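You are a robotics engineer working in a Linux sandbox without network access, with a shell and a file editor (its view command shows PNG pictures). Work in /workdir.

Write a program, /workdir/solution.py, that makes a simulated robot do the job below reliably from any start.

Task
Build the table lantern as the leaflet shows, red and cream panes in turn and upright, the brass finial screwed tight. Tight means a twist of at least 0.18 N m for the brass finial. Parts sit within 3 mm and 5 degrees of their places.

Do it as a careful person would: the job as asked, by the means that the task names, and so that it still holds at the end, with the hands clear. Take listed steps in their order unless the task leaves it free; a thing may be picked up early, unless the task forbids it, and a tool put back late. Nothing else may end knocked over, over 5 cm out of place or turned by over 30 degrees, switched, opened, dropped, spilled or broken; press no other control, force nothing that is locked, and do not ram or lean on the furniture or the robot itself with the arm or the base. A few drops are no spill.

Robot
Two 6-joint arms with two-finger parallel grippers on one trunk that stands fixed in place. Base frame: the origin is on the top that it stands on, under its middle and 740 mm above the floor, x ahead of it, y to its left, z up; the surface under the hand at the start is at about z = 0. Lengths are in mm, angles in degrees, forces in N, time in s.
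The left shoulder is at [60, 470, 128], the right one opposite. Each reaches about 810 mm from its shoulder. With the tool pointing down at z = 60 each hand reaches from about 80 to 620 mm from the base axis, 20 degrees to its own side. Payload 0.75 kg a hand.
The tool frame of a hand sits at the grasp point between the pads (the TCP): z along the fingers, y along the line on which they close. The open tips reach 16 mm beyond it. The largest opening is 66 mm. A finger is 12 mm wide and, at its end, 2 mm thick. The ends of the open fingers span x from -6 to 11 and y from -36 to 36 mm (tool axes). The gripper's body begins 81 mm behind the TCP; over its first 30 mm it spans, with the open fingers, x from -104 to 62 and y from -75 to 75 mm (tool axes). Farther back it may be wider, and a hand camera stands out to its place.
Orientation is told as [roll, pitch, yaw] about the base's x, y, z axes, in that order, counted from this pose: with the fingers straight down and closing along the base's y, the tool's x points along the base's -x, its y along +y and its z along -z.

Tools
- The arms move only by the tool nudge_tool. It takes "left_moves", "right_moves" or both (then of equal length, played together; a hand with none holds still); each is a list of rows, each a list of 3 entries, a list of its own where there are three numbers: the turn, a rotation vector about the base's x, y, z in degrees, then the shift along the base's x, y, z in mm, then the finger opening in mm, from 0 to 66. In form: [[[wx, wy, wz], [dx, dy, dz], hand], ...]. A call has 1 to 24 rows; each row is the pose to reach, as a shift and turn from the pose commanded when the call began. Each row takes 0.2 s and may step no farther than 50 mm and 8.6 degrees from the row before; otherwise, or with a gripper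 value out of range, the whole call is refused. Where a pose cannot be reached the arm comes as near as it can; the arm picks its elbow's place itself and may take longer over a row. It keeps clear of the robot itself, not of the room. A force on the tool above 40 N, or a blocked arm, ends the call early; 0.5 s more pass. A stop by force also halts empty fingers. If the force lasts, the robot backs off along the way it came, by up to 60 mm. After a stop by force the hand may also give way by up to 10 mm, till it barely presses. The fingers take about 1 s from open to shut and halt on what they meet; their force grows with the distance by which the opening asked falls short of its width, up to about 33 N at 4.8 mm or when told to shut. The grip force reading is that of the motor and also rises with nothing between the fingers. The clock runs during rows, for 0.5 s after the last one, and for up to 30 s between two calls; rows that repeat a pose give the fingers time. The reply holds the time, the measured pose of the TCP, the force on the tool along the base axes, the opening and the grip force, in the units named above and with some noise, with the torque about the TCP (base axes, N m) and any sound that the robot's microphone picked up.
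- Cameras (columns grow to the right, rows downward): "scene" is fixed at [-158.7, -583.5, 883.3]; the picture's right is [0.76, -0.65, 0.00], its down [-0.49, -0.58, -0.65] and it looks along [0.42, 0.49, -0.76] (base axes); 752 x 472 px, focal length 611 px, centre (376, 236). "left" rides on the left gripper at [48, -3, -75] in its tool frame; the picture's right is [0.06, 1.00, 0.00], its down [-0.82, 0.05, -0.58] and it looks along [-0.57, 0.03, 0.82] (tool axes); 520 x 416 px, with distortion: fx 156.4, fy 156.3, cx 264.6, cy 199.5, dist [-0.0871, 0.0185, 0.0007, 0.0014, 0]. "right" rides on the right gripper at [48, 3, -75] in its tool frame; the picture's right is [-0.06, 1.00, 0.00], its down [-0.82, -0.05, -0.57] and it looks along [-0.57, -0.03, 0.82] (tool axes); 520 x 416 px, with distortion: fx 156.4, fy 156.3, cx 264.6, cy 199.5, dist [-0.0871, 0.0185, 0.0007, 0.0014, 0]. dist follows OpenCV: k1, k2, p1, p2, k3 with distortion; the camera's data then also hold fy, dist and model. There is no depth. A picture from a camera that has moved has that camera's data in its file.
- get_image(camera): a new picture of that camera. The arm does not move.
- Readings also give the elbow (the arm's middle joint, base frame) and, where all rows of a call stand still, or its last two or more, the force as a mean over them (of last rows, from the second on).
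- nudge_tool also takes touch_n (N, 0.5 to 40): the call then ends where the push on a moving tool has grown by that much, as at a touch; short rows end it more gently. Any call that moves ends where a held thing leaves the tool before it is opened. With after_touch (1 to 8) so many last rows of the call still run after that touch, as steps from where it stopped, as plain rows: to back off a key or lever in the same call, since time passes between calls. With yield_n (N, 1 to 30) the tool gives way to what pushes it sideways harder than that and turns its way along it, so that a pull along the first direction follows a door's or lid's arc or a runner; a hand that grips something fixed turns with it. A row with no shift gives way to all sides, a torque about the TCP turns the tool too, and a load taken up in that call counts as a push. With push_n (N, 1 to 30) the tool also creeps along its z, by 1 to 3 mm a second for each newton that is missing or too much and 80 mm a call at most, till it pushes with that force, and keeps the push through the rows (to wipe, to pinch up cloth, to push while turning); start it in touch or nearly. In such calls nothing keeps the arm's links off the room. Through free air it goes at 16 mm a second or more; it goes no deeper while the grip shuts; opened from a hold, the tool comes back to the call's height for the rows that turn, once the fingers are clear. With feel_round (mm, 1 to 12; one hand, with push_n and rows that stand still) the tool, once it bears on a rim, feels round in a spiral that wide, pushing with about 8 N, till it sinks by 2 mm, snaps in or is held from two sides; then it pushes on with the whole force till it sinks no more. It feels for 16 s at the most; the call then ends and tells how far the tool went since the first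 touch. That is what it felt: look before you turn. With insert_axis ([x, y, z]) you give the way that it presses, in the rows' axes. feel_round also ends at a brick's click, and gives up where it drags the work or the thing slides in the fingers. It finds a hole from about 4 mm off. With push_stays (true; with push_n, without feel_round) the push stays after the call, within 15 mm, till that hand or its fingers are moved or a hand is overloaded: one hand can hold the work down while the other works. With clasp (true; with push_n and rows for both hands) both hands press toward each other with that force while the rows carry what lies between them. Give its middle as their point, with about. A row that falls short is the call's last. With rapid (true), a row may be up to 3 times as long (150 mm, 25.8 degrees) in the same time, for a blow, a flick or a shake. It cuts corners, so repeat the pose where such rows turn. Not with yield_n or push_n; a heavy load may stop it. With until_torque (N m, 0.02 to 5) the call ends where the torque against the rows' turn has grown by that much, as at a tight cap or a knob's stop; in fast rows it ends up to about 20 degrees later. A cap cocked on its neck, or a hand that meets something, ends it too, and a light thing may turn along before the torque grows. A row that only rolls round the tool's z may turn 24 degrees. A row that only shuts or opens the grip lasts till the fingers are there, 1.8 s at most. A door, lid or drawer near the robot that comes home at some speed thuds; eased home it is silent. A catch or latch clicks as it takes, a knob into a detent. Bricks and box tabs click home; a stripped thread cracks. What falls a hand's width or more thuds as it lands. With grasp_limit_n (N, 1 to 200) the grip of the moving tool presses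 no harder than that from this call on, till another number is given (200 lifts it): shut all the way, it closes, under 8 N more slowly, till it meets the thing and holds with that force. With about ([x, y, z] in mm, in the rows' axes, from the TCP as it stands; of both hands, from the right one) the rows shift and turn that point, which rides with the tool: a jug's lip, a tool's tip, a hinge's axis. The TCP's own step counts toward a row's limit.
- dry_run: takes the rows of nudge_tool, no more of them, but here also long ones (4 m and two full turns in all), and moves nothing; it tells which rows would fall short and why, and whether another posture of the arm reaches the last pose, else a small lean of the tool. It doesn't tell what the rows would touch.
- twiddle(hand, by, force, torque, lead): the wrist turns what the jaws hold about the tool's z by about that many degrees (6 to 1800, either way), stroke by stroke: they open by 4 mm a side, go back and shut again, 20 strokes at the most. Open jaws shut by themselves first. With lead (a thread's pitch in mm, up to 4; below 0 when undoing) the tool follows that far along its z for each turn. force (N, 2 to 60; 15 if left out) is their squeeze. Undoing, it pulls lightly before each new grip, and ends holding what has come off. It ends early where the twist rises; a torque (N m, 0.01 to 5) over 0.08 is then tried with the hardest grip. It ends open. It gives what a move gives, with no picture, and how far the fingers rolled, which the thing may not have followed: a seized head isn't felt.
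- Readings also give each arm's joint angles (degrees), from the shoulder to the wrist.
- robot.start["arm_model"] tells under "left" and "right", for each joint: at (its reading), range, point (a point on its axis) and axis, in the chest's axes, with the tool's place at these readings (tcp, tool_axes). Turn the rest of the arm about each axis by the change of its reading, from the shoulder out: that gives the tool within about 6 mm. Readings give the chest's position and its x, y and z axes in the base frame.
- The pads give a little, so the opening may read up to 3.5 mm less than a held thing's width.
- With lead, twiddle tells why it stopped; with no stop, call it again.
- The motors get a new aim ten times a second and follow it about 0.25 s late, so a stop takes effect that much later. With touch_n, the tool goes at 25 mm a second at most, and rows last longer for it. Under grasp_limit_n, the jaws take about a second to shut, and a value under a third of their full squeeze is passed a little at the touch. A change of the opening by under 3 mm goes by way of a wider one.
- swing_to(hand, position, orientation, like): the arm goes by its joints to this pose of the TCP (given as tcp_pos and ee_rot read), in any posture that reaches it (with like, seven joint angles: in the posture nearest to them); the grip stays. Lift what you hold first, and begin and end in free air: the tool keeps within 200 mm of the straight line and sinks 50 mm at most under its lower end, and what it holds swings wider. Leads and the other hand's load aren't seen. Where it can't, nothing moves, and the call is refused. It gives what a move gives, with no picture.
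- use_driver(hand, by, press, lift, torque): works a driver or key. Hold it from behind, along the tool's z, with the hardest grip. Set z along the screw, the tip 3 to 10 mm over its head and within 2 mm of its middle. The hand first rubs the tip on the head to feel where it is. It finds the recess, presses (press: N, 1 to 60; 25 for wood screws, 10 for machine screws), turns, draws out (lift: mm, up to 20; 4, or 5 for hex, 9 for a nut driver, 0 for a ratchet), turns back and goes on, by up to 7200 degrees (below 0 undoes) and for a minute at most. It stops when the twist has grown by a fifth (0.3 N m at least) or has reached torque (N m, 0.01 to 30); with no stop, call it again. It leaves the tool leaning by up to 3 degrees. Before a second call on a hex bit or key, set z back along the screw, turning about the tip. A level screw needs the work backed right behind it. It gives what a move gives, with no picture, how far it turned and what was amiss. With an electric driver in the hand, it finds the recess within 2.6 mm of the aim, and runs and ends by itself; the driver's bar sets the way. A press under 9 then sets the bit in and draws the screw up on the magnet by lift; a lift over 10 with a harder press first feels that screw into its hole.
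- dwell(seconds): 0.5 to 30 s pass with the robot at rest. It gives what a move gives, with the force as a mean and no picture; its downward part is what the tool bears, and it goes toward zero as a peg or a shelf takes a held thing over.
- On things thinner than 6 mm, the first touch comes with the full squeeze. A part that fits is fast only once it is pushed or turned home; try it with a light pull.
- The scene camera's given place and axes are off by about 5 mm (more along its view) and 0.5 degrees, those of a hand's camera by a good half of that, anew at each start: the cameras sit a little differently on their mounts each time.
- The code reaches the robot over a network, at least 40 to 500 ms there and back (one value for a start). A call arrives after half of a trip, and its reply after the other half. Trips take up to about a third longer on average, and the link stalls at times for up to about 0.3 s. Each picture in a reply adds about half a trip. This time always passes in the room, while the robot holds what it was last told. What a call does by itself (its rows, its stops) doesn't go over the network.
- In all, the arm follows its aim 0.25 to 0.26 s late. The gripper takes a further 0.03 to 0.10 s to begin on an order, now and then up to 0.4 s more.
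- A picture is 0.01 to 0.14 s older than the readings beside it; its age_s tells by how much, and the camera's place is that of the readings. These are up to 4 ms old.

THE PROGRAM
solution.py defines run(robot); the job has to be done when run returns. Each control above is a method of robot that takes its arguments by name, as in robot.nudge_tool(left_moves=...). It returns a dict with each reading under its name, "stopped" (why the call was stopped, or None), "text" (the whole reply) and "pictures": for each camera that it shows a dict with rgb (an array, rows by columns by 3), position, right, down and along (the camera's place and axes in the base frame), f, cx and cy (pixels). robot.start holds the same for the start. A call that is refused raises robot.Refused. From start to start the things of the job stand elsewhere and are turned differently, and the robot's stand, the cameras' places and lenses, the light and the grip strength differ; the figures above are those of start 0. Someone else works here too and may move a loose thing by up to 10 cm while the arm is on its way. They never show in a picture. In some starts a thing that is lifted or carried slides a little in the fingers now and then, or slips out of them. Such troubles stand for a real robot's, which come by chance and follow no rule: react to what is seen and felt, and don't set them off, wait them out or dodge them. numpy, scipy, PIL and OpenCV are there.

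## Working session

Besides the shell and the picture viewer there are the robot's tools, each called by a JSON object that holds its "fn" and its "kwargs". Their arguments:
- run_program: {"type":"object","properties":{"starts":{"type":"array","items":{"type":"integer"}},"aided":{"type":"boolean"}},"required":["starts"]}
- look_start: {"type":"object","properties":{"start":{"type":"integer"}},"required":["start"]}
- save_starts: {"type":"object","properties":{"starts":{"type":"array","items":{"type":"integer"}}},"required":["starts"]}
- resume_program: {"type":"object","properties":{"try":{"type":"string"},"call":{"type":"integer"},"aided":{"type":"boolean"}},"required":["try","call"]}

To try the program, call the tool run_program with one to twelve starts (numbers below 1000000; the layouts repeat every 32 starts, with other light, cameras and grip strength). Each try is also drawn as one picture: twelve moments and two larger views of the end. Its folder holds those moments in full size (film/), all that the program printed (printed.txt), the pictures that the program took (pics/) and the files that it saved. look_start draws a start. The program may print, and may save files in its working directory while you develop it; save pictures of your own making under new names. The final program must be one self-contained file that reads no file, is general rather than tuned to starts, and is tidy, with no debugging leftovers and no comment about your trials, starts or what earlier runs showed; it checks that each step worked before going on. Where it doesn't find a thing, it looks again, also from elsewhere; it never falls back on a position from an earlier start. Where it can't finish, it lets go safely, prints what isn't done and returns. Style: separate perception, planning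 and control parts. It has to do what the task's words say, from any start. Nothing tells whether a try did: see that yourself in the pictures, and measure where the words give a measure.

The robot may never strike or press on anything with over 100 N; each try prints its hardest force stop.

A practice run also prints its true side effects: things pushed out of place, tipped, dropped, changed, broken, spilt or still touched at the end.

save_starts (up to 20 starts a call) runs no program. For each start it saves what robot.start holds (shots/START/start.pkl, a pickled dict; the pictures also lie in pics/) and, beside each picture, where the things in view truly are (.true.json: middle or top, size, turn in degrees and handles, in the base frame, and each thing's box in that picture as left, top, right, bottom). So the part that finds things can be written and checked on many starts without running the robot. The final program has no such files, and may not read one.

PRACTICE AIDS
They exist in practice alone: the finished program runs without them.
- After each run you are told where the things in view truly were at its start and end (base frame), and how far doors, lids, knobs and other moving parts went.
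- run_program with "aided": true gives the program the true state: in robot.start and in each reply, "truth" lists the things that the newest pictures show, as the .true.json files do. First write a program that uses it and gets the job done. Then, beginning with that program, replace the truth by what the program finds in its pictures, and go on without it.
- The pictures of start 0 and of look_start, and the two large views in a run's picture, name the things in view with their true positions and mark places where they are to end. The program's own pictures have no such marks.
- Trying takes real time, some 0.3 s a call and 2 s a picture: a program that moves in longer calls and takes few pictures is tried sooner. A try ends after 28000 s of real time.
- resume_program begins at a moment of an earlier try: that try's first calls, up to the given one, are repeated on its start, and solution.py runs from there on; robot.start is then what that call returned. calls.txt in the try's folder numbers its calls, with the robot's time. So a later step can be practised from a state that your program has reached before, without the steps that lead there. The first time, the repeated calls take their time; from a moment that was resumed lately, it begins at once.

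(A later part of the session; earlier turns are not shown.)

```bash
cd /workdir; sed -n 1401,1733p solution.py
```

```text
class Missing(Trouble):
    """A thing is not where it was."""

    def __init__(self, thing):
        super().__init__(f"the {thing.kind.name} is not where it was")
        self.thing = thing.holder or thing


class Hands:
    """Both arms. One works at a time, while the other waits at its own side."""

    def __init__(self, robot):
        self.robot, self.arms = robot, [Arm(robot, hand) for hand in ("left", "right")]
        self.bench, self.parked = Bench([arm.chain.shoulder for arm in self.arms]), set()

    def _other(self, arm):
        return self.arms[arm is self.arms[0]]

    def _go(self, arm, goal):
        skin = hand_skin(round(max(arm.width, arm.opening)))
        if arm.cargo:
            skin = np.vstack([skin, np.pad(carry(arm.cargo.seat, arm.cargo.kind.shape.skin), ((0, 0), (0, 1)))])
        margin, pace = (4, 10) if arm.cargo and arm.cargo.kind is BASE else (14, 30)
        arm.move(*plan_route(arm, goal, skin, Room(self.bench.obstacles(arm.cargo)), margin), pace=pace)

    def park(self, arm):
        if arm not in self.parked:
            self._go(arm, pointing(arm.chain.shoulder * (1, 0.95, 0) + (240, 0, 240), 0))
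            self.parked.add(arm)

    def travel(self, arm, goal):
        self.park(self._other(arm))
        self.parked.discard(arm)
        self._go(arm, goal)

    def rise(self, arm, height):
        arm.move(raised(arm.tool, height), pace=12)
        if not arm.aim_known:
            arm.reset_aim()

    def overview(self):
        return View(self.robot.get_image(camera="scene")["pictures"]["scene"])

    def see(self, arm, thing):
        """Measures where a thing is. One that doesn't show well is taken to sit where it did in its holder."""
        view = arm.look()
        if not self.bench.track(view, thing) and not (thing.holder and self.bench.track(view, thing.holder)):
            raise Missing(thing)

    def watch(self, arm, anchor=None):
        """Measures how the cargo sits in the fingers, and where the thing is that it goes to."""
        if not arm.holds(arm.cargo.kind):
            raise Trouble(f"the {arm.cargo.kind.name} has left the fingers")
        view = arm.look()
        self.bench.track_held(view, arm.cargo)
        if anchor and not self.bench.track(view, anchor):
            raise Missing(anchor)

    def confirm(self, arm, thing):
        """Tells if a thing sits in its seat; looks from where the hand is, then from other sides."""
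        if self.bench.track(arm.look(), thing):
            return True
        top = thing.frame[:3, 3] + (thing.kind.height + 45) * Z
        for turn in (0, -60, 60):
            self.travel(arm, pointing(top, heading(top - arm.chain.shoulder) + turn))
            if self.bench.track(arm.look(), thing):
                return True
        return False

    def present(self, arm):
        """Holds the cargo up to the other hand's camera, which sees it from the side."""
        other, grasp = self._other(arm), inverse(arm.cargo.seat)
        tool = level(yaw=90 - heading(grasp[:3, 1])) @ grasp
        tool[:3, 3] = 240, 60 * arm.side, 275
        self.travel(arm, tool)
        self.parked.discard(other)
        other.opening = WIDE_OPEN
        self._go(other, pointing(arm.cargo.frame[:3, 3] + (0, 115 * other.side, 0), 90 * arm.side, 45))
        self.bench.track_side(other.look(), arm.cargo)

    def take(self, thing, transfer):
        arm, kind = transfer.arm, thing.kind

        def above(height):
            return raised(thing.frame @ transfer.grasp, height)

        thing.choices.append(transfer.choice)
        clear = kind.height - kind.grip_height + 25
        arm.opening = kind.opening
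        self.travel(arm, above(clear))
        self.see(arm, thing)
        arm.move(above(clear - 5), above(3 if kind.pad[2] > 8 else 0), pace=12)
        self.see(arm, thing)
        arm.settle(above(0), 0.9)
        drift = step_between(np.eye(4), inverse(arm.tool) @ above(0))
        arm.grip(0)
        if not arm.holds(kind) or arm.width > kind.grip_width + 3:
            arm.grip(kind.opening)
            raise Missing(thing)
        thing.origin, thing.goal = (thing.holder, thing.seat), None
        thing.holder, thing.seat = arm, pose(drift[3:] * (1, 0, 1), drift[1] * Y) @ inverse(transfer.grasp)
        arm.cargo = thing
        arm.move(raised(arm.tool, kind.lift), pace=6)
        self.watch(arm)

    def let_go(self, arm, holder, seat):
        thing, arm.cargo = arm.cargo, None
        thing.holder, thing.seat = holder, seat
        arm.relax()
        arm.grip(thing.kind.opening)
        self.rise(arm, thing.kind.height - thing.kind.grip_height + 25)

    def stand(self, arm, spot):
        """Stands the cargo on the table."""
        thing = arm.cargo
        self.travel(arm, raised(spot, min(thing.kind.lift, 20)) @ inverse(thing.seat))
        self.watch(arm)
        arm.move(raised(spot, 4) @ inverse(thing.seat), pace=6)
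        for _ in range(3):
            arm.dip(thing.frame[2, 3] + 3)
            if thing.frame[2, 3] < 1.5:
                break
        self.let_go(arm, None, upright(thing.frame))
        self.see(arm, thing)


# ======================================================================================
# Control: fitting a part into its seat
# ======================================================================================

# Where a part is tried until it goes in, beside the place that the pictures tell: one list for each attempt.
NEAR_TAPS = [np.zeros(3), np.zeros(3), polar(1.3, 0), polar(1.3, 180)]
WIDE_TAPS = [polar(2.3, angle) for angle in (0, 180, 45, 225, 135, 315, 90, 270)]
ATTEMPTS = (NEAR_TAPS, [*NEAR_TAPS[1:], polar(1.3, 90), polar(1.3, 270)], [np.zeros(3), *WIDE_TAPS])


class Fitting:
    """Brings an arm's cargo into a seat, which is given in the frame of an anchor."""

    def __init__(self, hands, arm, anchor, seat):
        self.hands, self.arm, self.anchor, self.seat = hands, arm, anchor, seat
        self.thing, self.kind, self.root = arm.cargo, arm.cargo.kind, anchor.holder or anchor
        self.thing.goal = self.root, inverse(self.root.frame) @ anchor.frame @ seat

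    def _above(self, height, aside=(0, 0, 0)):
        return raised(level(aside) @ self.anchor.frame @ self.seat, height) @ inverse(self.thing.seat)

    def _offset(self):
        return self.thing.frame[:3, 3] - (self.anchor.frame @ self.seat)[:3, 3]

    def _watch(self):
        self.hands.watch(self.arm, None if self.kind in COVERS else self.anchor)

    def _lane(self):
        """Where, beside its seat, the part goes down. For a pane there is little room between the posts."""
        if self.kind is not PANE or self.anchor.kind is not BASE:
            return np.zeros(3)
        inward = -unit(self.anchor.frame[:3, :2] @ self.seat[:2, 3])
        return min((18 * inward, -22 * inward),
                   key=lambda aside: strain(self.arm, self._above(60, aside)) + aside @ inward / 100)

    def _sound(self, lane):
        """Feels how far a slim part has slid in the fingers, by lowering it onto the flat beside its seat."""
        entry = self.kind.entry
        aside = 11 * unit(lane if lane.any() else (self.anchor.frame @ self.seat)[:3, 1])
        self.arm.move(self._above(entry + 14, aside), pace=6)
        self.arm.settle(self._above(entry, aside), 1.5, hover=14)
        for _ in range(5):
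            before = self._offset()[2]
            self.arm.dip(7)
            if self._offset()[2] > before - 3.5:
                break
        self._watch()
        self.thing.seat = inverse(self.arm.tool) @ raised(self.thing.frame, entry - self._offset()[2])
        self.arm.dip(-8)
        self.arm.move(self._above(entry + 18, lane), pace=6)

    def _approach(self, overview, again):
        lane, entry = self._lane(), self.kind.entry
        self.hands.travel(self.arm, self._above(OVERHEAD[self.kind], lane))
        self._watch()
        if overview and not self.hands.bench.has_stayed(self.root, overview, self.hands.overview()):
            raise Missing(self.root)
        if self.kind in SLIM:
            self.arm.move(self._above(OVERHEAD[self.kind] - 4, lane), self._above(entry + 18, lane), pace=16)
            self._watch()
            if again:
                self._sound(lane)
        self.arm.move(self._above(self._offset()[2] - 3, lane), self._above(entry + 8), self._above(entry + 4), pace=8)
        self._watch()

    def _enter(self, taps):
        """Lowers the part lightly at one place after another; tells if it has gone in."""
        entry = self.kind.entry
        for tap in carry(level(yaw=yaw_of(self.arm.tool)), taps):
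            self.arm.settle(self._above(entry, tap), 0.55, hover=3.5)
            self.arm.dip(self._offset()[2] - entry + 5)
            self._watch()
            if self._offset()[2] < entry - 2.3:
                return True
            self.arm.dip(-4)
        return False

    def _push_home(self):
        """Tells if the part has come to rest in its seat. A slim one that has slid in the fingers seems higher."""
        self.arm.move(self._above(-1, self._offset() * (1, 1, 0)), pace=3)
        for _ in range(2):
            if self._offset()[2] > 1.5 or self.kind in COVERS:
                self.arm.dip(5)
            self._watch()
            if self._offset()[2] < 2.2:
                return self._offset()[2] > -2.5 or self.kind not in COVERS
        return self.kind in SLIM and self._offset()[2] < self.kind.entry - 5

    def carry_out(self, overview=None):
        """Leaves the part seated and still in the fingers. An overview shows where the anchor was measured."""
        for taps in ATTEMPTS:
            self._approach(overview, taps is not NEAR_TAPS)
            if self._enter(taps) and self._push_home():
                return
            clear, lane = self.kind.entry + 18, self._lane()
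            self.arm.move(self._above(clear - 8, self._offset() * (1, 1, 0)), self._above(clear, lane),
                          self._above(OVERHEAD[self.kind], lane), pace=10)
            if self.kind in SLIM:
                self.hands.present(self.arm)
        raise Trouble(f"the {self.kind.name} does not go into its place")


# ======================================================================================
# Control: screwing the finial down
# ======================================================================================

# Readings of the twist, in N m. They hold some 0.03 of the wrist's friction; from 0.3 on the posts give way.
TWIST_SNUG, TWIST_NEEDED, TWIST_WANTED = 0.1, 0.215, 0.25
FIRM_PAD = (3, 0, 11.5)  # Here the fingers pass on the most twist.


class Screwing:
    """Turns the finial, which sits on its stud, in long strokes of the wrist until it is tight."""

    def __init__(self, hands, arm, finial):
        self.hands, self.arm, self.finial, self.twist = hands, arm, finial, 0.0

    def _release(self):
        self.arm.cargo = None
        self.arm.relax()
        self.arm.grip(FINIAL.opening)

    def _grasp(self, pad):
        """Closes the fingers on the finial, with the wrist wound back."""
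        def above(height):
            place = self.finial.frame[:3, 3] + (FINIAL.grip_height + height) * Z
            return pointing(place, heading(place - self.arm.chain.shoulder) + roll) @ level(-np.array(pad))

        roll = self.arm.chain.limits[5, 1] - 15
        if norm((above(0) - self.arm.tool)[:3, 3]) > 8:
            self.hands.travel(self.arm, above(30))
            self.hands.see(self.arm, self.finial)
            self.arm.move(above(25), above(2), pace=12)
        else:
            self.arm.roll(self.arm.room_to_roll()[1], 15)
        self.hands.see(self.arm, self.finial)
        for height in (0, 2, 4):  # Too low, the fingers close on the roof's collar, which is wider.
            self.arm.settle(above(height), 0.7)
            self.arm.grip(0)
            if self.arm.holds(FINIAL) and self.arm.width < FINIAL.grip_width + 1:
                return
            self._release()
        raise Missing(self.finial)

    def _stroke(self):
        """Turns the finial as far as the wrist goes, and lets go; tells if it has met the roof."""
        start = self.arm.joints[5]
        self.arm.dip(3, keep_pressing=True)
        try:
            self.arm.roll(self.arm.room_to_roll()[0], 24, until_torque=TWIST_SNUG)
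            snug = False
        except Halted:
            snug = True
        self.finial.seat = raised(self.finial.seat, (self.arm.joints[5] - start) * PITCH / 360)
        self._release()
        if snug:
            self.hands.rise(self.arm, 35)
        return snug

    def _tighten(self):
        """Turns on in small steps, then eases off so that the posts stand straight again; gives the twist reached.

        The fingers may slide over the finial's corners at first; they hold once they lie on its flats.
        """
        twists, reached = [0.0], 0.0
        for _ in range(18):
            self.arm.roll(3, 3, FIRM_PAD)
            twists.append(self.arm.twist)
            reached = max(reached, np.mean(twists[-2:]), twists[-1] - 0.04)
            if reached >= TWIST_WANTED:
                break
        for _ in range(5):
            self.arm.roll(-2.5, 2, FIRM_PAD)
            if self.arm.twist < 0:
                break
        self._release()
        return reached

    def begin(self):
        """Lets go of the finial after a first stroke, in which the thread takes."""
        self.finial.holder, self.finial.seat = self.finial.goal
        self.arm.cargo = None
        self._stroke()

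    def finish(self):
        """Goes on until the finial is tight, or the fingers have slipped on it several times."""
        snug, slips_left = False, 4
        for _ in range(20):
            self._grasp(FIRM_PAD if snug else FINIAL.pad)
            if snug:
                twist = self._tighten()
                self.twist, snug = max(self.twist, twist), twist > TWIST_SNUG
                slips_left -= snug
            else:
                snug = self._stroke()
            if self.twist >= TWIST_NEEDED or not slips_left:
                break
        self.hands.rise(self.arm, 55)


# ======================================================================================
# Control: looking round
# ======================================================================================

STATIONS = ((250, 50), (400, 130), (270, 240), (110, 200), (290, 430), (400, 380))  # For the left hand.
TOURS = ((250, 90), (225, 40), (270, 0))  # Height of the hand, and how far it is turned inward.
```

```bash
cd /workdir; sed -n 1829,1990p solution.py
```

```text
class Job:
    """The steps of the leaflet, and what is done when one of them goes wrong."""

    def __init__(self, robot):
        self.hands = Hands(robot)
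        self.arms, self.bench, self.scout = self.hands.arms, self.hands.bench, Scout(self.hands)
        self.astray, self.screwing = [], None

    def _shift(self, thing, spots):
        """Stands a thing on the first of the spots that a hand can bring it to."""
        source = Access(self.arms, self.bench, thing, thing.frame)
        for spot in spots:
            transfer = plan_transfer(self.arms, thing, source, Access(self.arms, self.bench, thing, spot))
            if transfer.cost < UNWORKABLE:
                self.hands.take(thing, transfer)
                self.hands.stand(transfer.arm, spot @ transfer.turn)
                return
        raise Trouble(f"no hand can move the {thing.kind.name}")

    def _set_out(self):
        base, site = self.bench.one(BASE), plan_site(self.arms, self.bench)
        moving = norm(step_between(upright(base.frame), site)) > 0.1
        for kind, needed in SMALL.items():
            thing = self.bench.one(kind)
            gaps = kind.shape.gaps(thing.frame, np.linspace(base.frame[:3, 3], site[:3, 3], 8)) - BASE.radius
            if (gaps[-1] < needed or gaps.min() < 8) and (moving or kind is FINIAL):
                self._shift(thing, plan_spots(self.arms, self.bench, thing, site))
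        if moving:
            self._shift(base, [site])

    def _add(self, kind):
        base = self.bench.one(BASE)
        thing, seat, transfer = plan_next(self.arms, self.bench, kind)
        if transfer.cost >= UNWORKABLE and kind in SMALL:
            self._shift(thing, plan_spots(self.arms, self.bench, thing, base.frame))
            thing, seat, transfer = plan_next(self.arms, self.bench, kind)
        if transfer.cost >= UNWORKABLE:
            raise Trouble(f"no hand can bring the {kind.name} to its place")
        arm, seat, overview = transfer.arm, seat @ transfer.turn, None
        anchor = self.bench.one({ROOF: CROWN, FINIAL: ROOF}.get(kind, BASE))
        if kind in COVERS:
            self.hands.travel(arm, raised(base.frame @ seat @ transfer.grasp, max(OVERHEAD[kind], 40)))
            self.hands.see(arm, anchor)
            overview = self.hands.overview()
        self.hands.take(thing, transfer)
        below = np.eye(4) if anchor is base else SEATS[anchor.kind][0] @ level(yaw=60 * round(yaw_of(anchor.seat) / 60))
        Fitting(self.hands, arm, anchor, inverse(below) @ seat).carry_out(overview)
        if kind is FINIAL:
            self.screwing = Screwing(self.hands, arm, thing)
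            self.screwing.begin()
            return
        self.hands.let_go(arm, *thing.goal)
        if not self.hands.confirm(arm, thing):
            raise Lost(f"the {kind.name} has not stayed in its place")

    def _add_all(self, kind):
        while any(thing.holder is not self.bench.one(BASE) for thing in self.bench.all(kind)):
            self._add(kind)

    def _trace(self, arm):
        """Finds out what has become of a cargo that has left the fingers."""
        thing = arm.cargo
        last = thing.frame
        near = [(holder, seat) for holder, seat in filter(None, (thing.origin, thing.goal))
                if holder and norm((holder.frame @ seat - last)[:2, 3]) < 8]
        self.hands.let_go(arm, *(near[0] if near else (None, upright(last))))
        if near and self.hands.confirm(arm, thing):
            return
        if thing.kind in SLIM:
            raise Lost(f"a {thing.kind.name} has fallen out of the fingers")
        thing.holder, thing.seat = None, upright(last)
        self.astray.append(thing)

    def _free(self, arm):
        """Makes an arm ready to move again, after it has lost its cargo or stopped short."""
        if arm.cargo and not arm.holds(arm.cargo.kind):
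            self._trace(arm)
        if not arm.aim_known:
            self.hands.rise(arm, 35)

    def _put_back(self, arm):
        if arm.cargo:
            holder, seat = arm.cargo.origin
            if holder:
                Fitting(self.hands, arm, holder, seat).carry_out()
                self.hands.let_go(arm, holder, seat)
            else:
                self.hands.stand(arm, upright(seat))

    def _put_aside(self, arm):
        if arm.cargo:
            points = table_grid(20)
            cost = reach_cost(arm.chain, points, 100) - np.minimum(self.bench.gaps(points, arm.cargo), 150) / 20
            self.hands.stand(arm, level(points[cost.argmin()], yaw_of(arm.cargo.frame)))

    def _recover(self):
        """Empties the hands, and finds the things that have gone astray."""
        for step in (self._free, self._put_back):
            for arm in self.arms:
                step(arm)
        while self.astray:
            self.scout.find_again(self.astray[-1])
            self.astray.pop()

    def _persist(self, step, *arguments):
        for attempt in itertools.count():
            try:
                self._recover()
                return step(*arguments)
            except Trouble as trouble:
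                if attempt == 5:
                    raise
                if isinstance(trouble, Missing) and trouble.thing not in self.astray:
                    self.astray.append(trouble.thing)

    def _inspect(self):
        for kind in (ROOF, FINIAL):
            if not self.hands.confirm(self.screwing.arm, self.bench.one(kind)):
                raise Lost(f"the {kind.name} has not stayed in its place")

    def carry_out(self):
        self._persist(self.scout.take_stock)
        with contextlib.suppress(Trouble):  # The lantern may also be built where the base stands.
            self._persist(self._set_out)
        for kind in ORDER:
            self._persist(self._add_all, kind)
        self._persist(self.screwing.finish)
        self._persist(self._inspect)

    def stand_clear(self):
        """Empties the hands and parks them, as far as that can be done."""
        for step in (self._free, self._put_back, self._put_aside, self.hands.park):
            for arm in self.arms:
                with contextlib.suppress(Trouble, Lost):
                    step(arm)

    def shortcomings(self):
        """Names what is not as the leaflet shows it."""
        base = self.bench.one(BASE)
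        for kind in ORDER:
            height = SEATS[kind][0][2, 3] - THREAD * (kind is FINIAL)
            seated = [thing for thing in self.bench.all(kind) if thing.holder is base
                      and abs(thing.frame[2, 3] - height) < 3 and tilt_of(thing.frame) < 5]
            if len(seated) < len(SEATS[kind]):
                yield f"{kind.name}: {len(seated)} of {len(SEATS[kind])} in place"
        if not self.screwing or self.screwing.twist < TWIST_NEEDED:
            yield "finial: not felt to be tight"


def run(robot):
    job = Job(robot)
    try:
        job.carry_out()
    except (Trouble, Lost) as trouble:
        print(f"Stopped, because {trouble}.")
    job.stand_clear()
    shortcomings = "; ".join(job.shortcomings())
    print(f"Not done. {shortcomings}." if shortcomings else "The lantern is built.")
```

```bash
cd /workdir; ls runs/029_start175/pics | wc -l; ls runs/029_start175/pics | grep png | tail -100 | tr '\n' ' ' | fold -w 220; cat dev/show.py | head -40; grep -n "get_image" runs/029_start175/calls.txt | awk '{print NR":"$1":"$2}' | sed -n '150,255p' | cut -d: -f1,2,4 | tr '\n' ' ' | fold -w 220
```

```text
516
521_left.png 522_scene.png 524_left.png 526_left.png 529_left.png 533_left.png 538_right.png 539_scene.png 541_right.png 543_right.png 547_right.png 550_right.png 551_scene.png 553_right.png 561_right.png 566_left.png 56
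8_left.png 571_right.png 573_right.png 576_right.png 577_scene.png 579_right.png 581_right.png 588_right.png 591_right.png 592_scene.png 594_right.png 602_right.png 607_left.png 609_left.png 612_right.png 614_right.png 6
16_right.png 617_scene.png 619_right.png 621_right.png 626_right.png 629_right.png 630_scene.png 632_right.png 639_right.png 644_left.png 646_left.png 649_right.png 651_right.png 653_right.png 654_scene.png 656_right.png
 658_right.png 662_right.png 665_right.png 666_scene.png 668_right.png 676_right.png 681_left.png 683_left.png 686_right.png 688_right.png 690_right.png 691_scene.png 693_right.png 695_right.png 698_right.png 701_right.p
ng 702_scene.png 704_right.png 712_right.png 717_left.png 719_left.png 722_right.png 724_right.png 726_right.png 727_scene.png 729_right.png 731_right.png 737_right.png 740_right.png 741_scene.png 743_right.png 752_right
.png 755_right.png 759_right.png 764_left.png 766_left.png 772_left.png 774_left.png 776_left.png 781_left.png 783_left.png 789_left.png 798_left.png 807_left.png 816_left.png 825_left.png 833_left.png 843_left.png 854_l
eft.png 856_left.png 872_left.png 873_left.png """show.py run n1 n2r n3f n4h: pictures with the fits made on them (r raw, f full, h first fit only)"""
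from lib import *
run=sys.argv[1];R=Replay(run);F=[]
with open(R.d+'/fits.pkl','rb') as f:
    while True:
        try: F.append(pickle.load(f))
        except EOFError: break
ims=[];ns=[a for a in sys.argv[2:] if a[0]!='-'];size=int(next((a[2:] for a in sys.argv if a[:2]=='-s'),620))
for a in ns:
    n=int(a.rstrip('rfh'));p=next(iter(R.get(n)['pictures'].values()));v=View(p);fs=[f for f in F if f[0]==n][:1 if 'h' in a else None]
    P=np.vstack([f[1] for f in fs]+[np.zeros((0,2))]);S=np.concatenate([f[2] for f in fs]+[[]])
    if 'r' in a and len(P): P=np.array([P.min(0),P.max(0)]);S=[0,0]
    im=draw(v,P,S,size,full='f' in a).copy();cv2.putText(im,a,(5,18),0,.6,(0,255,255),2);ims.append(im)
mont(ims,min(len(ims),1900//max(i.shape[1] for i in ims)),'/workdir/v/a.png')
150:451:920.7 151:456:936.2 152:457:937.1 153:460:944.1 154:462:948.0 155:467:957.2 156:470:964.7 157:471:965.4 158:473:968.8 159:475:971.6 160:478:976.7 161:482:982.5 162:487:996.8 163:488:997.5 164:490:1003.2 165:492:1
006.3 166:496:1013.3 167:499:1020.6 168:500:1021.2 169:502:1027.0 170:510:1041.6 171:515:1055.2 172:517:1059.2 173:520:1069.8 174:522:1073.7 175:524:1079.3 176:525:1080.0 177:527:1085.5 178:529:1088.5 179:536:1101.8 180:
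539:1109.0 181:540:1109.6 182:542:1115.2 183:550:1129.5 184:555:1143.1 185:557:1147.0 186:560:1157.3 187:562:1161.3 188:564:1166.1 189:565:1166.7 190:567:1172.2 191:569:1175.3 192:574:1184.0 193:577:1191.4 194:578:1192.0
 195:580:1197.7 196:587:1209.9 197:592:1223.7 198:594:1227.6 199:597:1238.0 200:599:1241.9 201:601:1246.9 202:602:1247.8 203:604:1253.3 204:606:1256.4 205:610:1263.0 206:613:1270.4 207:614:1271.1 208:616:1276.7 209:624:1
291.6 210:629:1307.1 211:631:1311.0 212:634:1321.4 213:636:1325.3 214:638:1330.7 215:639:1331.4 216:641:1337.0 217:643:1340.1 218:646:1344.7 219:649:1351.9 220:650:1352.5 221:652:1358.2 222:660:1372.6 223:665:1386.2 224:
667:1390.0 225:670:1400.3 226:672:1404.2 227:674:1409.7 228:675:1410.4 229:677:1416.0 230:679:1418.9 231:685:1429.9 232:688:1436.9 233:689:1437.6 234:691:1441.5 235:700:1458.8 236:703:1463.6 237:707:1469.0 238:712:1483.5
 239:714:1487.6 240:720:1498.8 241:722:1504.6 242:724:1508.4 243:728:1515.4 244:730:1518.2 245:736:1534.6 246:745:1555.2 247:754:1574.8 248:763:1595.1 249:771:1612.6 250:779:1630.4 251:789:1653.3 252:800:1671.7 253:802:1
675.3 254:817:1697.2 255:818:1697.9 
```

```bash
cd /workdir; cat > /tmp/m.py <<'E'
import sys,cv2,glob,numpy as np
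d=sys.argv[1];ims=[]
for n in sys.argv[2:]:
    f=glob.glob(f'{d}/pics/{n}_*.png')[0];im=cv2.imread(f)
    if 'scene' not in f: im=im[90:300,160:370]
    im=cv2.resize(im,(400,400),interpolation=cv2.INTER_CUBIC);cv2.putText(im,f.split('/')[-1],(5,18),0,.6,(0,255,255),2);ims.append(im)
while len(ims)%4: ims.append(ims[0]*0)
cv2.imwrite('/workdir/v/a.png',np.vstack([np.hstack(ims[i:i+4]) for i in range(0,len(ims),4)]))
E
python /tmp/m.py runs/029_start175 616 619 621 626 629 632 639 644 651 656 658 668
```

```text
(no output)
```

View /workdir/v/a.png

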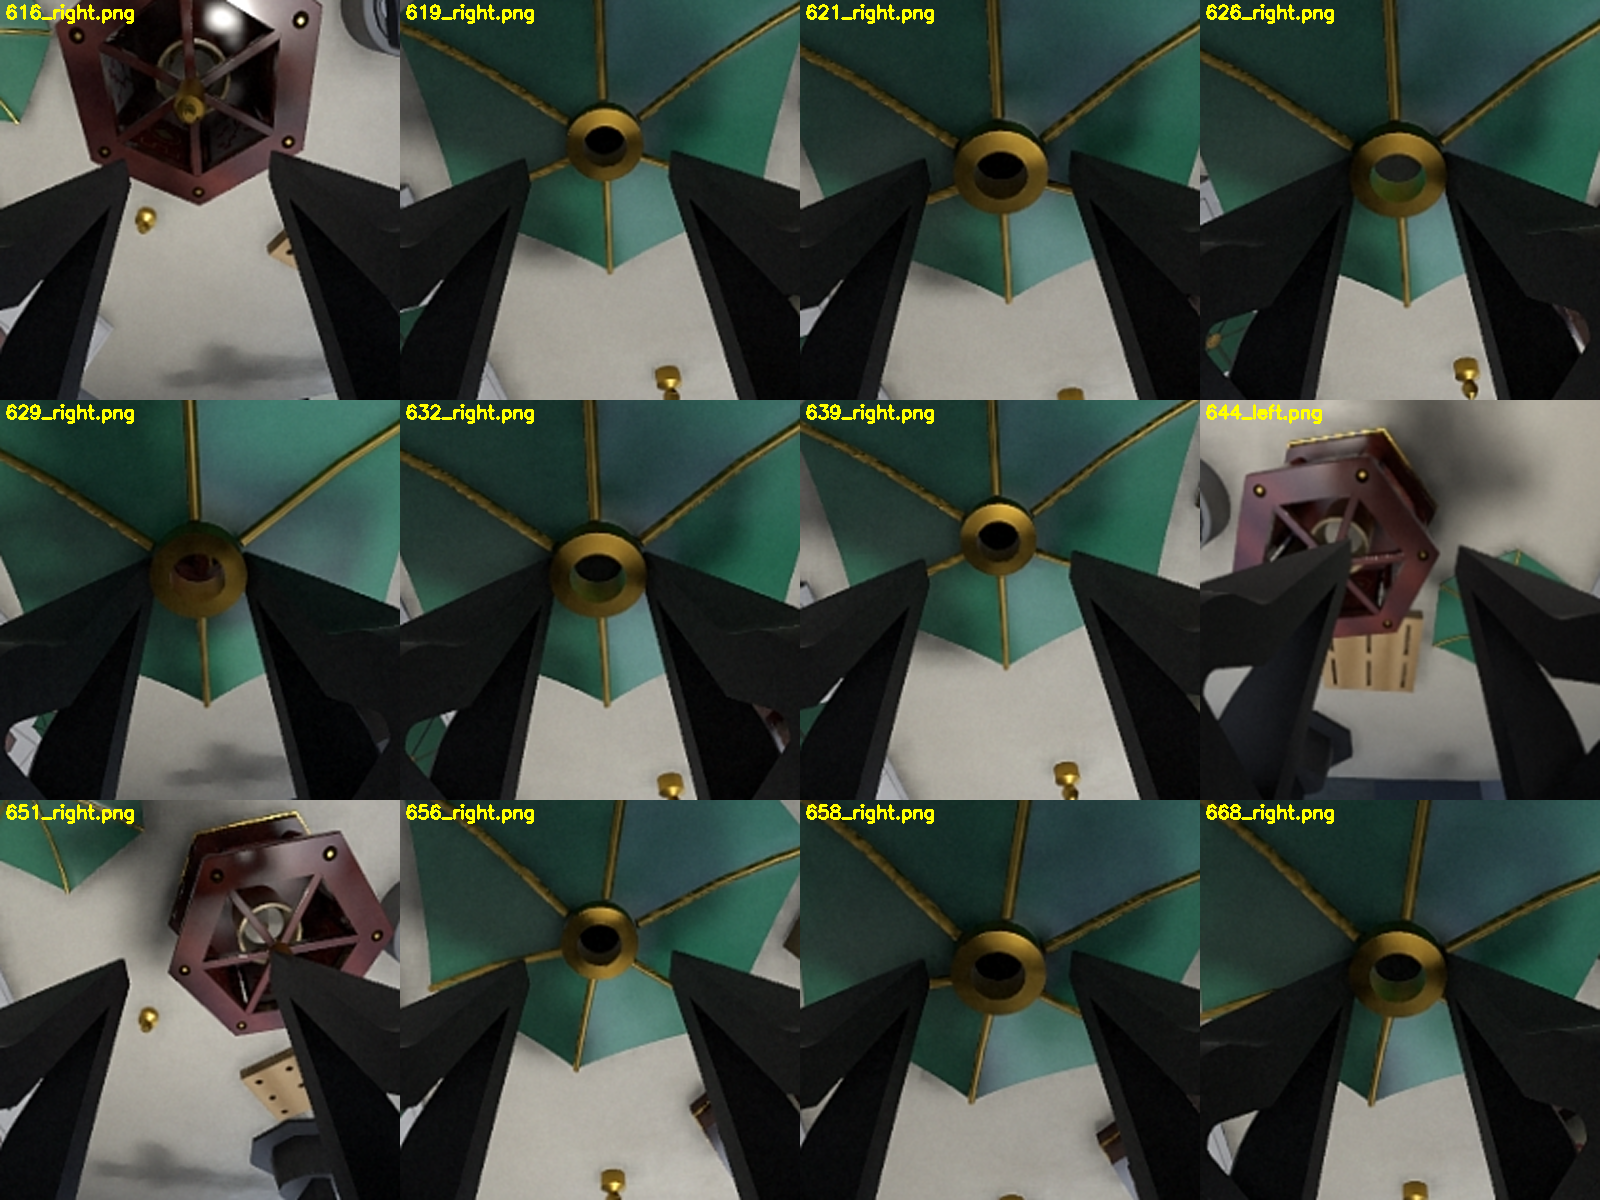

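```bash
cd /workdir; sed -n 826,850p solution.py; cat > /tmp/m2.py <<'E'
import sys,cv2,glob,numpy as np
d=sys.argv[1];ims=[]
for n in sys.argv[2:]:
    f=glob.glob(f'{d}/pics/{n}_*.png')[0];im=cv2.imread(f)[110:390,260:540]
    im=cv2.resize(im,(420,420),interpolation=cv2.INTER_CUBIC);cv2.putText(im,f.split('/')[-1],(5,18),0,.6,(0,255,255),2);ims.append(im)
while len(ims)%4: ims.append(ims[0]*0)
cv2.imwrite('/workdir/v/a.png',np.vstack([np.hstack(ims[i:i+4]) for i in range(0,len(ims),4)]))
E
python /tmp/m2.py runs/029_start175 577 592 617 630 691 702 727 741
```

```text
            thing.seat = inverse(thing.holder.frame) @ fit.frame @ seat

    def has_stayed(self, thing, before, after):
        """Tells from two views of the fixed camera that a dark thing still covers the same part of the table."""
        points = np.vstack([carry(frame, shape.skin) for shape, frame in placed(self.group(thing), thing.frame)])
        for shape, frame in self.bodies(thing, *self.held_by(thing)):
            points = points[~shape.hides(carry(inverse(frame), after.pose[:3, 3]), carry(inverse(frame), points))]
        if len(points) < 20:
            return True
        pixels = after.project(carry(inverse(after.pose), points))[None]
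        old, new = (view.colours(pixels).mean(2) / view.smooth.mean() for view in (before, after))
        return np.mean(new > 1.8 * old + 0.1) < 0.1


# ======================================================================================
# Perception: finding things anywhere on the table
# ======================================================================================

# At what height each kind shows best from above, and its tint: weights of lightness, redness and yellowness.
LOOKS = {BASE: (16, (0, 4, -3)), ROOF: (16, (0, -4, 0)), CROWN: (16, (0, 8, -4)), PANE_RACK: (16, (0, 2, 5)),
         POST_RACK: (16, (0, 2, 5)), FINIAL: (16, (0, 0, 1.6)), SHADE: (66, (-0.3, 0, 3)), CANDLE: (38, (2.5, 0, 5))}
SURVEY_SPREAD = np.array([0.5, 0.5, 5, 8, 8, 1.5])
ROUGH_SPREAD = np.array([4, 4, 5, 15, 15, 10])
FOUND = 0.38  # The least mean quality, over several views, that counts as finding a thing.
```

View /workdir/v/a.png

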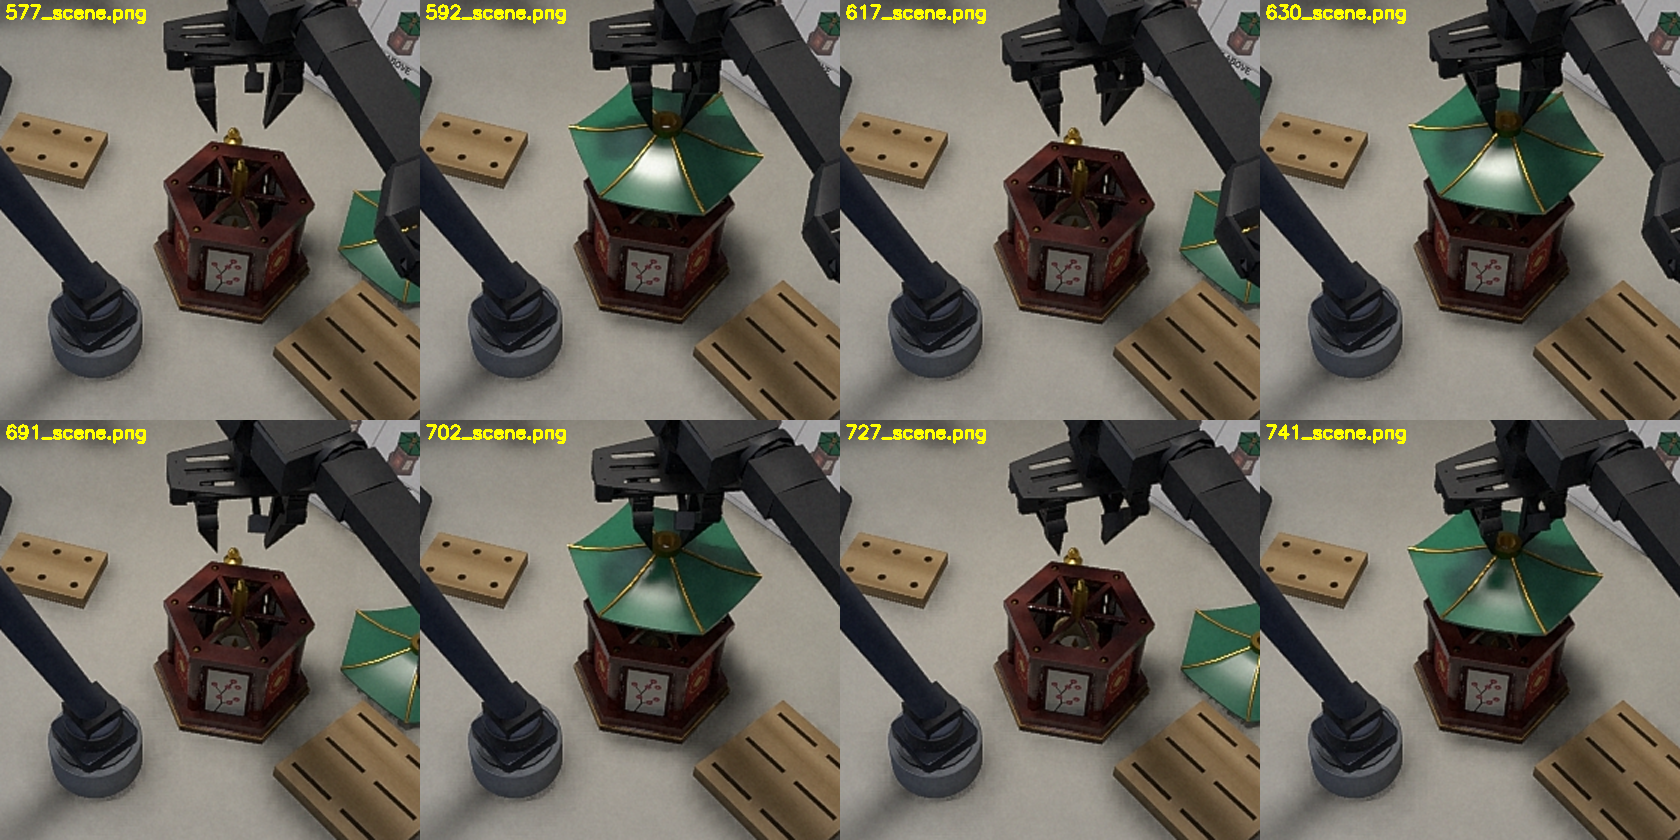

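```bash
cd /workdir; sed -n 165,256p solution.py; sed -n 300,400p solution.py; sed -n 435,475p solution.py; sed -n 733,794p solution.py
```

```text
class Shape:
    """A part as a camera sees it: samples along its edges, and convex solids that hide them.

    A sample is a point, its stretch of edge and a shade. Seen from above, outlines run anticlockwise;
    the shade is 1 where the inside is the darker side, -1 where it is the lighter, 0 for either.
    """

    def __init__(self):
        self.fixed = np.zeros((0, 7))
        self.girths = np.zeros((0, 5))
        self.solids = np.zeros((0, FACES, 4))
        self.skin = np.zeros((0, 3))

    def _add(self, points, tangents, shade):
        self.fixed = np.vstack([self.fixed, np.c_[points, tangents, np.full(len(points), shade)]])
        return self

    def line(self, a, b, count, shade=0):
        a, b = np.asarray(a, float), np.asarray(b, float)
        share = (np.arange(count)[:, None] + 0.75) / (count + 0.5)
        return self._add(a + share * (b - a), np.tile((b - a) / count, (count, 1)), shade)

    def outline(self, corners, counts, shade=0):
        for a, b, count in zip(corners, np.roll(corners, -1, 0), np.resize(counts, len(corners))):
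            self.line(a, b, count, shade)
        return self

    def circle(self, centre, radius, count, shade=0):
        spokes = np.array([polar(1, a) for a in np.arange(count) * 360 / count])
        return self._add(centre + radius * spokes, np.cross(Z, spokes) * 2 * np.pi * radius / count, shade)

    def flank(self, low, high, count, shade=0):
        """The outline of a cone round the z axis between two (radius, z) pairs."""
        share = (np.arange(count)[:, None] + 0.75) / (count + 0.5)
        rings = np.array(low) + share * np.subtract(high, low)
        wider, taller = np.subtract(high, low)
        rest = np.tile([wider / taller, taller / count, shade], (count, 1))
        self.girths = np.vstack([self.girths, np.c_[rings, rest]])
        return self

    def prism(self, corners, bottom, inset=0.3):
        """A solid that reaches from a level convex outline down to z = bottom."""
        normals = unit(np.cross(np.roll(corners, -1, 0) - corners, Z))
        planes = np.vstack([np.c_[normals, (normals * corners).sum(1)], [*Z, corners[0][2]], [*-Z, -bottom]])
        planes[:, 3] -= inset
        self.solids = np.concatenate([self.solids, np.resize(planes, (1, FACES, 4))])
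        rim = np.vstack([np.linspace(a, b, 1 + int(norm(b - a) / 14), endpoint=False)
                         for a, b in zip(corners, np.roll(corners, -1, 0))])
        heights = np.linspace(bottom, corners[0][2], 2 + int((corners[0][2] - bottom) / 40))
        self.skin = np.vstack([self.skin, *(rim * (1, 1, 0) + z * Z for z in heights)])
        return self

    def drum(self, radius, bottom, top):
        return self.prism(np.array([polar(radius, a, top) for a in range(0, 360, 30)]), bottom)

    def samples(self, eye):
        """All samples for a camera at this place in the part's own frame."""
        if not len(self.girths):
            return self.fixed
        radius, z, slope, rise, shade = self.girths.T
        cosine = (radius + slope * (eye[2] - z)) / max(np.hypot(eye[0], eye[1]), 1e-6)
        found = [self.fixed]
        for side in (1, -1):
            angle = np.arctan2(eye[1], eye[0]) + side * np.arccos(np.clip(cosine, -1, 1))
            c, s = np.cos(angle), np.sin(angle)
            tangents = side * rise[:, None] * np.c_[slope * c, slope * s, np.ones_like(c)]
            found.append(np.c_[radius * c, radius * s, z, tangents, shade][np.abs(cosine) < 0.95])
        return np.vstack(found)

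    def gaps(self, frame, points):
        """The distances on the table from many points to the first solid, with the part at this frame."""
        sides = self.solids[0][self.solids[0][:, 2] == 0]
        return (carry(inverse(upright(frame)), points) @ sides[:, :3].T - sides[:, 3]).max(-1)

    def hides(self, eye, points):
        """Which of the points lie behind the solids, all in the part's own frame."""
        if not len(self.solids):
            return np.zeros(len(points), bool)
        room = (self.solids[..., 3] - self.solids[..., :3] @ eye)[..., None]
        rate = self.solids[..., :3] @ (points - eye).T + 1e-9
        crossing = room / rate
        enter = np.where(rate < 0, crossing, 0).max(1)
        leave = np.where(rate > 0, crossing, 1).min(1)
        return (np.maximum(enter, 0) < np.minimum(leave, 1)).any(0)


WIDE_OPEN = 66.0
DECK = 24.0
RACK_TOP = 20.0
SOCKET = 14.0
POST_CIRCLE = 70.0
POST_SHOULDER = 104.5
    return shape


def crown_shape():
    shape = Shape().outline(hexagon(82.4, 10), 10).outline(hexagon(82.4, 0), 8).outline(hexagon(57.8, 10), 6)
    for angle in range(0, 360, 60):
        shape.circle(polar(POST_CIRCLE, angle, 10), 4.2, 10)
    shape.flank((8, 12), (8, 46), 6).circle(46 * Z, 8, 14).circle(10 * Z, 8, 12).flank((2.8, 47), (2.8, 56), 3)
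    return shape.prism(hexagon(82.4, 10), 0).drum(8, 10, 46).drum(2.8, 46, 58)


def roof_shape():
    shape = Shape().outline(hexagon(99, 9), 14).circle(42 * Z, 15, 20).circle(42 * Z, 8.5, 14).circle(33 * Z, 15, 16)
    for angle in range(0, 360, 60):
        for side in (1.3, -1.3):
            eave, knee, top = carry(level(yaw=angle), [(99, side, 10.3), (60, side, 16.6), (15.5, side, 35.2)])
            shape.line(eave, knee, 4).line(knee, top, 4)
    return shape.prism(hexagon(99, 9), 0).prism(hexagon(57, 15), 0).prism(hexagon(34, 24), 0).drum(15, 33, 42)


def finial_shape():
    shape = Shape().circle(14.3 * Z, 13, 24).circle(0 * Z, 13, 24).circle(26.3 * Z, 8.5, 14)
    shape.flank((13, 0), (13, 14.3), 3).flank((13, 14.3), (6, 21), 3).flank((6, 23), (8.5, 26.3), 2)
    shape.flank((8.5, 26.3), (6, 32), 2).flank((6, 32), (0.5, 37), 3)
    return shape.drum(13, 0, 14.3).drum(7, 21, 30).drum(1, 30, 37)


@dataclass(eq=False)
class Kind:
    """A sort of thing and how it is handled."""

    name: str
    shape: Shape
    radius: float
    height: float
    period: float  # It looks the same after a turn by this angle.
    grip_height: float = 0
    grip_width: float = 0
    pad: tuple = (4, 0, 6)  # The point of the tool that goes to the grip height on the thing's axis.
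    opening: float = WIDE_OPEN
    weight: float = 0  # In N.
    lift: float = 30  # How far it is raised at first. A stretched arm can do little more than slide the base.
    entry: float = 0  # How far above its seat it first meets what guides it there.
    seats: tuple = ()


def rack_kind(name, top, columns, rows, mouth, counts):
    """A rack with this top and a grid of sockets, whose mouths have this outline."""
    seats = tuple(level((x, y, RACK_TOP - SOCKET)) for x in columns for y in rows)
    shape = Shape().outline(top, 12).outline(top * (1, 1, 0), 8).prism(top, 0)
    for seat in seats:
        shape.outline(carry(seat, mouth), counts, 1)
    return Kind(name, shape, norm(top[0, :2]), RACK_TOP, 180, seats=seats)


ROUND = 15
FINGERTIP = (4.5, 0, 11)
BASE = Kind("base", base_shape(), 94, 32, 60, 29.5, 43.5, FINGERTIP, weight=4.2, lift=12)
CANDLE = Kind("candle", candle_shape(), 18, 56, ROUND, 27, 36, opening=56, weight=0.3, entry=8)
SHADE = Kind("shade", shade_shape(), 26, 66, ROUND, 55, 52, weight=0.3, entry=8)
POST = Kind("post", post_shape(), 7.5, 114, ROUND, 93, 14.5, opening=30, entry=SOCKET)
PANE = Kind("pane", pane_shape(), 27, 104, 180, 95, 5, opening=20, entry=SOCKET)
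CROWN = Kind("crown frame", crown_shape(), 83, 58, 60, 33, 16, opening=36, weight=1.0, entry=9.5)
ROOF = Kind("roof", roof_shape(), 99, 42, 60, 38.5, 30, FINGERTIP, opening=48, weight=1.0, entry=8)
FINIAL = Kind("finial", finial_shape(), 13, 37, ROUND, 7.5, 26, (0, 0, 11), opening=46, weight=0.4, entry=5)
POST_RACK = rack_kind("post rack", rectangle(130, 90, RACK_TOP), (-45, 0, 45), (-25, 25), hexagon(6.1, SOCKET), 1)
PANE_RACK = rack_kind("pane rack", rectangle(144.5, 140, RACK_TOP), (-35, 35), (-52, 0, 52),
                      rectangle(55, 5.5, SOCKET), [5, 1])
LEAFLET = Shape().prism(rectangle(200, 480, 330) + 92 * X, -100)
SLIM = (POST, PANE)
COVERS = (CROWN, ROOF)  # In the fingers, these hide the lantern from the hand's camera.
PANE_COLOURS = ("red", "cream")
# The small things, with the room that each needs beside the base in order to be picked up when its turn comes.
SMALL = {CANDLE: 15, SHADE: 15, FINIAL: 75}

# Where the parts belong, in the base's frame.
SEATS = {CANDLE: [level(DECK * Z)], SHADE: [level(DECK * Z)],
         POST: [raised(hole_frame(index), -SOCKET) for index in range(6)],
         PANE: [raised(slot_frame(index), -SOCKET) for index in range(6)],
         CROWN: [level(114.5 * Z)], ROOF: [level(120 * Z)], FINIAL: [level(167.3 * Z)]}
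# From how far above its seat a part comes straight down, clear of what is there already.
OVERHEAD = {CANDLE: 26, SHADE: 72, POST: 130, PANE: 130, CROWN: 28, ROOF: 65, FINIAL: 25}
THREAD, PITCH = 5.3, 1.0  # From its seat on the stud, the finial screws down by this much.


class Thing:
    """One thing on the table, or seated in another."""

    def __init__(self, kind, seat, holder=None):
        self.kind, self.seat, self.holder, self.colour = kind, seat, holder, None
        self.origin = self.goal = None  # While it is carried: (holder, seat) from where and to where.
        self.choices = []  # By which arm and grasp a hand has gone for it so far.

    @property
    def frame(self):
        return self.seat if self.holder is None else self.holder.frame @ self.seat


# Edges of one finger in the tool frame, with y counted outward from its pad: front, tip, back, window.
FINGER_EDGES = np.array([[(9.27, 3.38, 12.21), (19.82, 26.44, -40.84)], [(9.17, -0.1, 15.0), (1.48, -0.1, 15.21)],
                         [(-2.84, 0.45, 10.21), (-26.44, 6.97, -54.81)], [(8.18, 4.53, -30.59), (11.16, 6.39, -46.7)],
class View:
    """One picture, with its camera's lens and pose. 'clear' marks the pixels that the robot doesn't cover."""

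    def __init__(self, picture):
        self.smooth = cv2.GaussianBlur(np.asarray(picture["rgb"], np.float32), (0, 0), 0.6)
        self.focal = np.array([picture["f"], picture.get("fy", picture["f"])], float)
        self.centre = np.array([picture["cx"], picture["cy"]], float)
        self.dist = np.array(picture.get("dist", np.zeros(5)), float)
        u, _, vt = np.linalg.svd(np.column_stack([picture["right"], picture["down"], picture["along"]]))
        self.pose = level(picture["position"])
        self.pose[:3, :3] = u @ vt
        self.clear = np.zeros(self.smooth.shape[:2], bool)
        self.clear[3:-3, 3:-3] = True

    def project(self, points):
        """Pixels of points given in the camera's frame."""
        depth = np.maximum(points[..., 2], 0.25 * np.hypot(points[..., 0], points[..., 1]) + 1e-6)
        x, y = points[..., 0] / depth, points[..., 1] / depth
        k1, k2, p1, p2, k3 = self.dist
        r2 = x * x + y * y
        gain = 1 + r2 * (k1 + r2 * (k2 + r2 * k3))
        u = x * gain + 2 * p1 * x * y + p2 * (r2 + 2 * x * x)
        v = y * gain + 2 * p2 * x * y + p1 * (r2 + 2 * y * y)
        return np.stack([u, v], -1) * self.focal + self.centre

    def rays(self, pixels):
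        """Directions in the camera's frame through these pixels."""
        flat = ((np.asarray(pixels, float) - self.centre) / self.focal).reshape(-1, 1, 2)
        ideal = cv2.undistortPointsIter(flat, np.eye(3), self.dist, None, None, (cv2.TERM_CRITERIA_COUNT, 30, 0))
        return unit(np.c_[ideal[:, 0], np.ones(len(ideal))])

    def shows(self, pixels):
        rows = np.clip(np.rint(pixels[..., 1]), 0, self.clear.shape[0] - 1).astype(int)
        columns = np.clip(np.rint(pixels[..., 0]), 0, self.clear.shape[1] - 1).astype(int)
        return self.clear[rows, columns]

    def colours(self, pixels, image=None):
        """The smoothed picture, or another image of its size, at a 2-d array of pixels."""
        return cv2.remap(self.smooth if image is None else image, pixels.astype(np.float32), None,
                         cv2.INTER_LINEAR, borderMode=cv2.BORDER_REPLICATE)

class Bench:
    """All the things of the job, and where they were last seen."""

    def __init__(self, shoulders):
        self.things = []
        self.leaflet = None
        self.fixtures = [(Shape().drum(55, 0, 55).drum(38, 0, 100), np.eye(4)),
                         (Shape().drum(25, 0, 600), pose(60 * Z, -15 * Y)),
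                         *((Shape().drum(105, 0, 20), level(shoulder * (1, 1, 0))) for shoulder in shoulders)]

    def all(self, kind):
        return [thing for thing in self.things if thing.kind is kind]

    def one(self, kind):
        return next(iter(self.all(kind)), None)

    def held_by(self, holder):
        return [thing for thing in self.things if thing.holder is holder]

    def loose(self):
        return self.held_by(None)

    def bodies(self, *without):
        return [(thing.kind.shape, thing.frame) for thing in self.things if thing not in without]

    def obstacles(self, *without):
        """The bodies, the robot's mast and pedestals, and the leaflet."""
        leaflet = [] if self.leaflet is None else [(LEAFLET, pose(self.leaflet, 15 * Y))]
        return [*self.bodies(*without), *self.fixtures, *leaflet]

    def gaps(self, points, thing):
        """The distances on the table from many points to the nearest obstacle other than a thing."""
        without = [other for other in self.things if other is thing or other.holder]
        return functools.reduce(np.minimum, (shape.gaps(frame, points) for shape, frame in self.obstacles(*without)))

    def group(self, thing):
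        """A thing and all that sits in it, as (shape, seat) pairs."""
        return [(thing.kind.shape, np.eye(4))] + [(member.kind.shape, member.seat) for member in self.held_by(thing)]

    def track(self, view, thing):
        """Follows a thing that stands on the table or sits in another from where it was; tells if it is seen."""
        root = thing.holder or thing
        members = self.held_by(root)
        spread = spin_free(root.kind, STANDING_SPREAD)
        near, far = (seek(view, self.group(root), [upright(root.frame)], spread, span, self.bodies(root, *members))
                     for span in (8, 24))
        fit = far if far.quality > near.quality + 0.08 else near
        if fit.quality < PLAIN or fit.extent < 25:
            return False
        root.seat = fit.frame
        if not members:
            return True
        spread = STANDING_SPREAD / (2, 2, 8, 8, 8, 2) if thing is root else spin_free(thing.kind, MEMBER_SPREAD)
        leaning = [upright(thing.frame @ level(SOCKET / 2 * Z), thing.frame[2, 3] + SOCKET / 2)
                   @ pose(turn=lean) @ level(-SOCKET / 2 * Z) for lean in LEANS.get(thing.kind, ())]
        fits = [fit_group(view, [(thing.kind.shape, np.eye(4))], frame, spread, self.bodies(thing), (3, 2, 1.5))
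                for frame in (thing.frame, *leaning)]
        fit = max(fits, key=lambda fit: fit.quality + 0.08 * (fit is fits[0]))
        if fit.quality >= PLAIN:
            thing.seat = fit.frame if thing is root else inverse(root.frame) @ fit.frame
        return thing is root or fit.quality >= PLAIN
```

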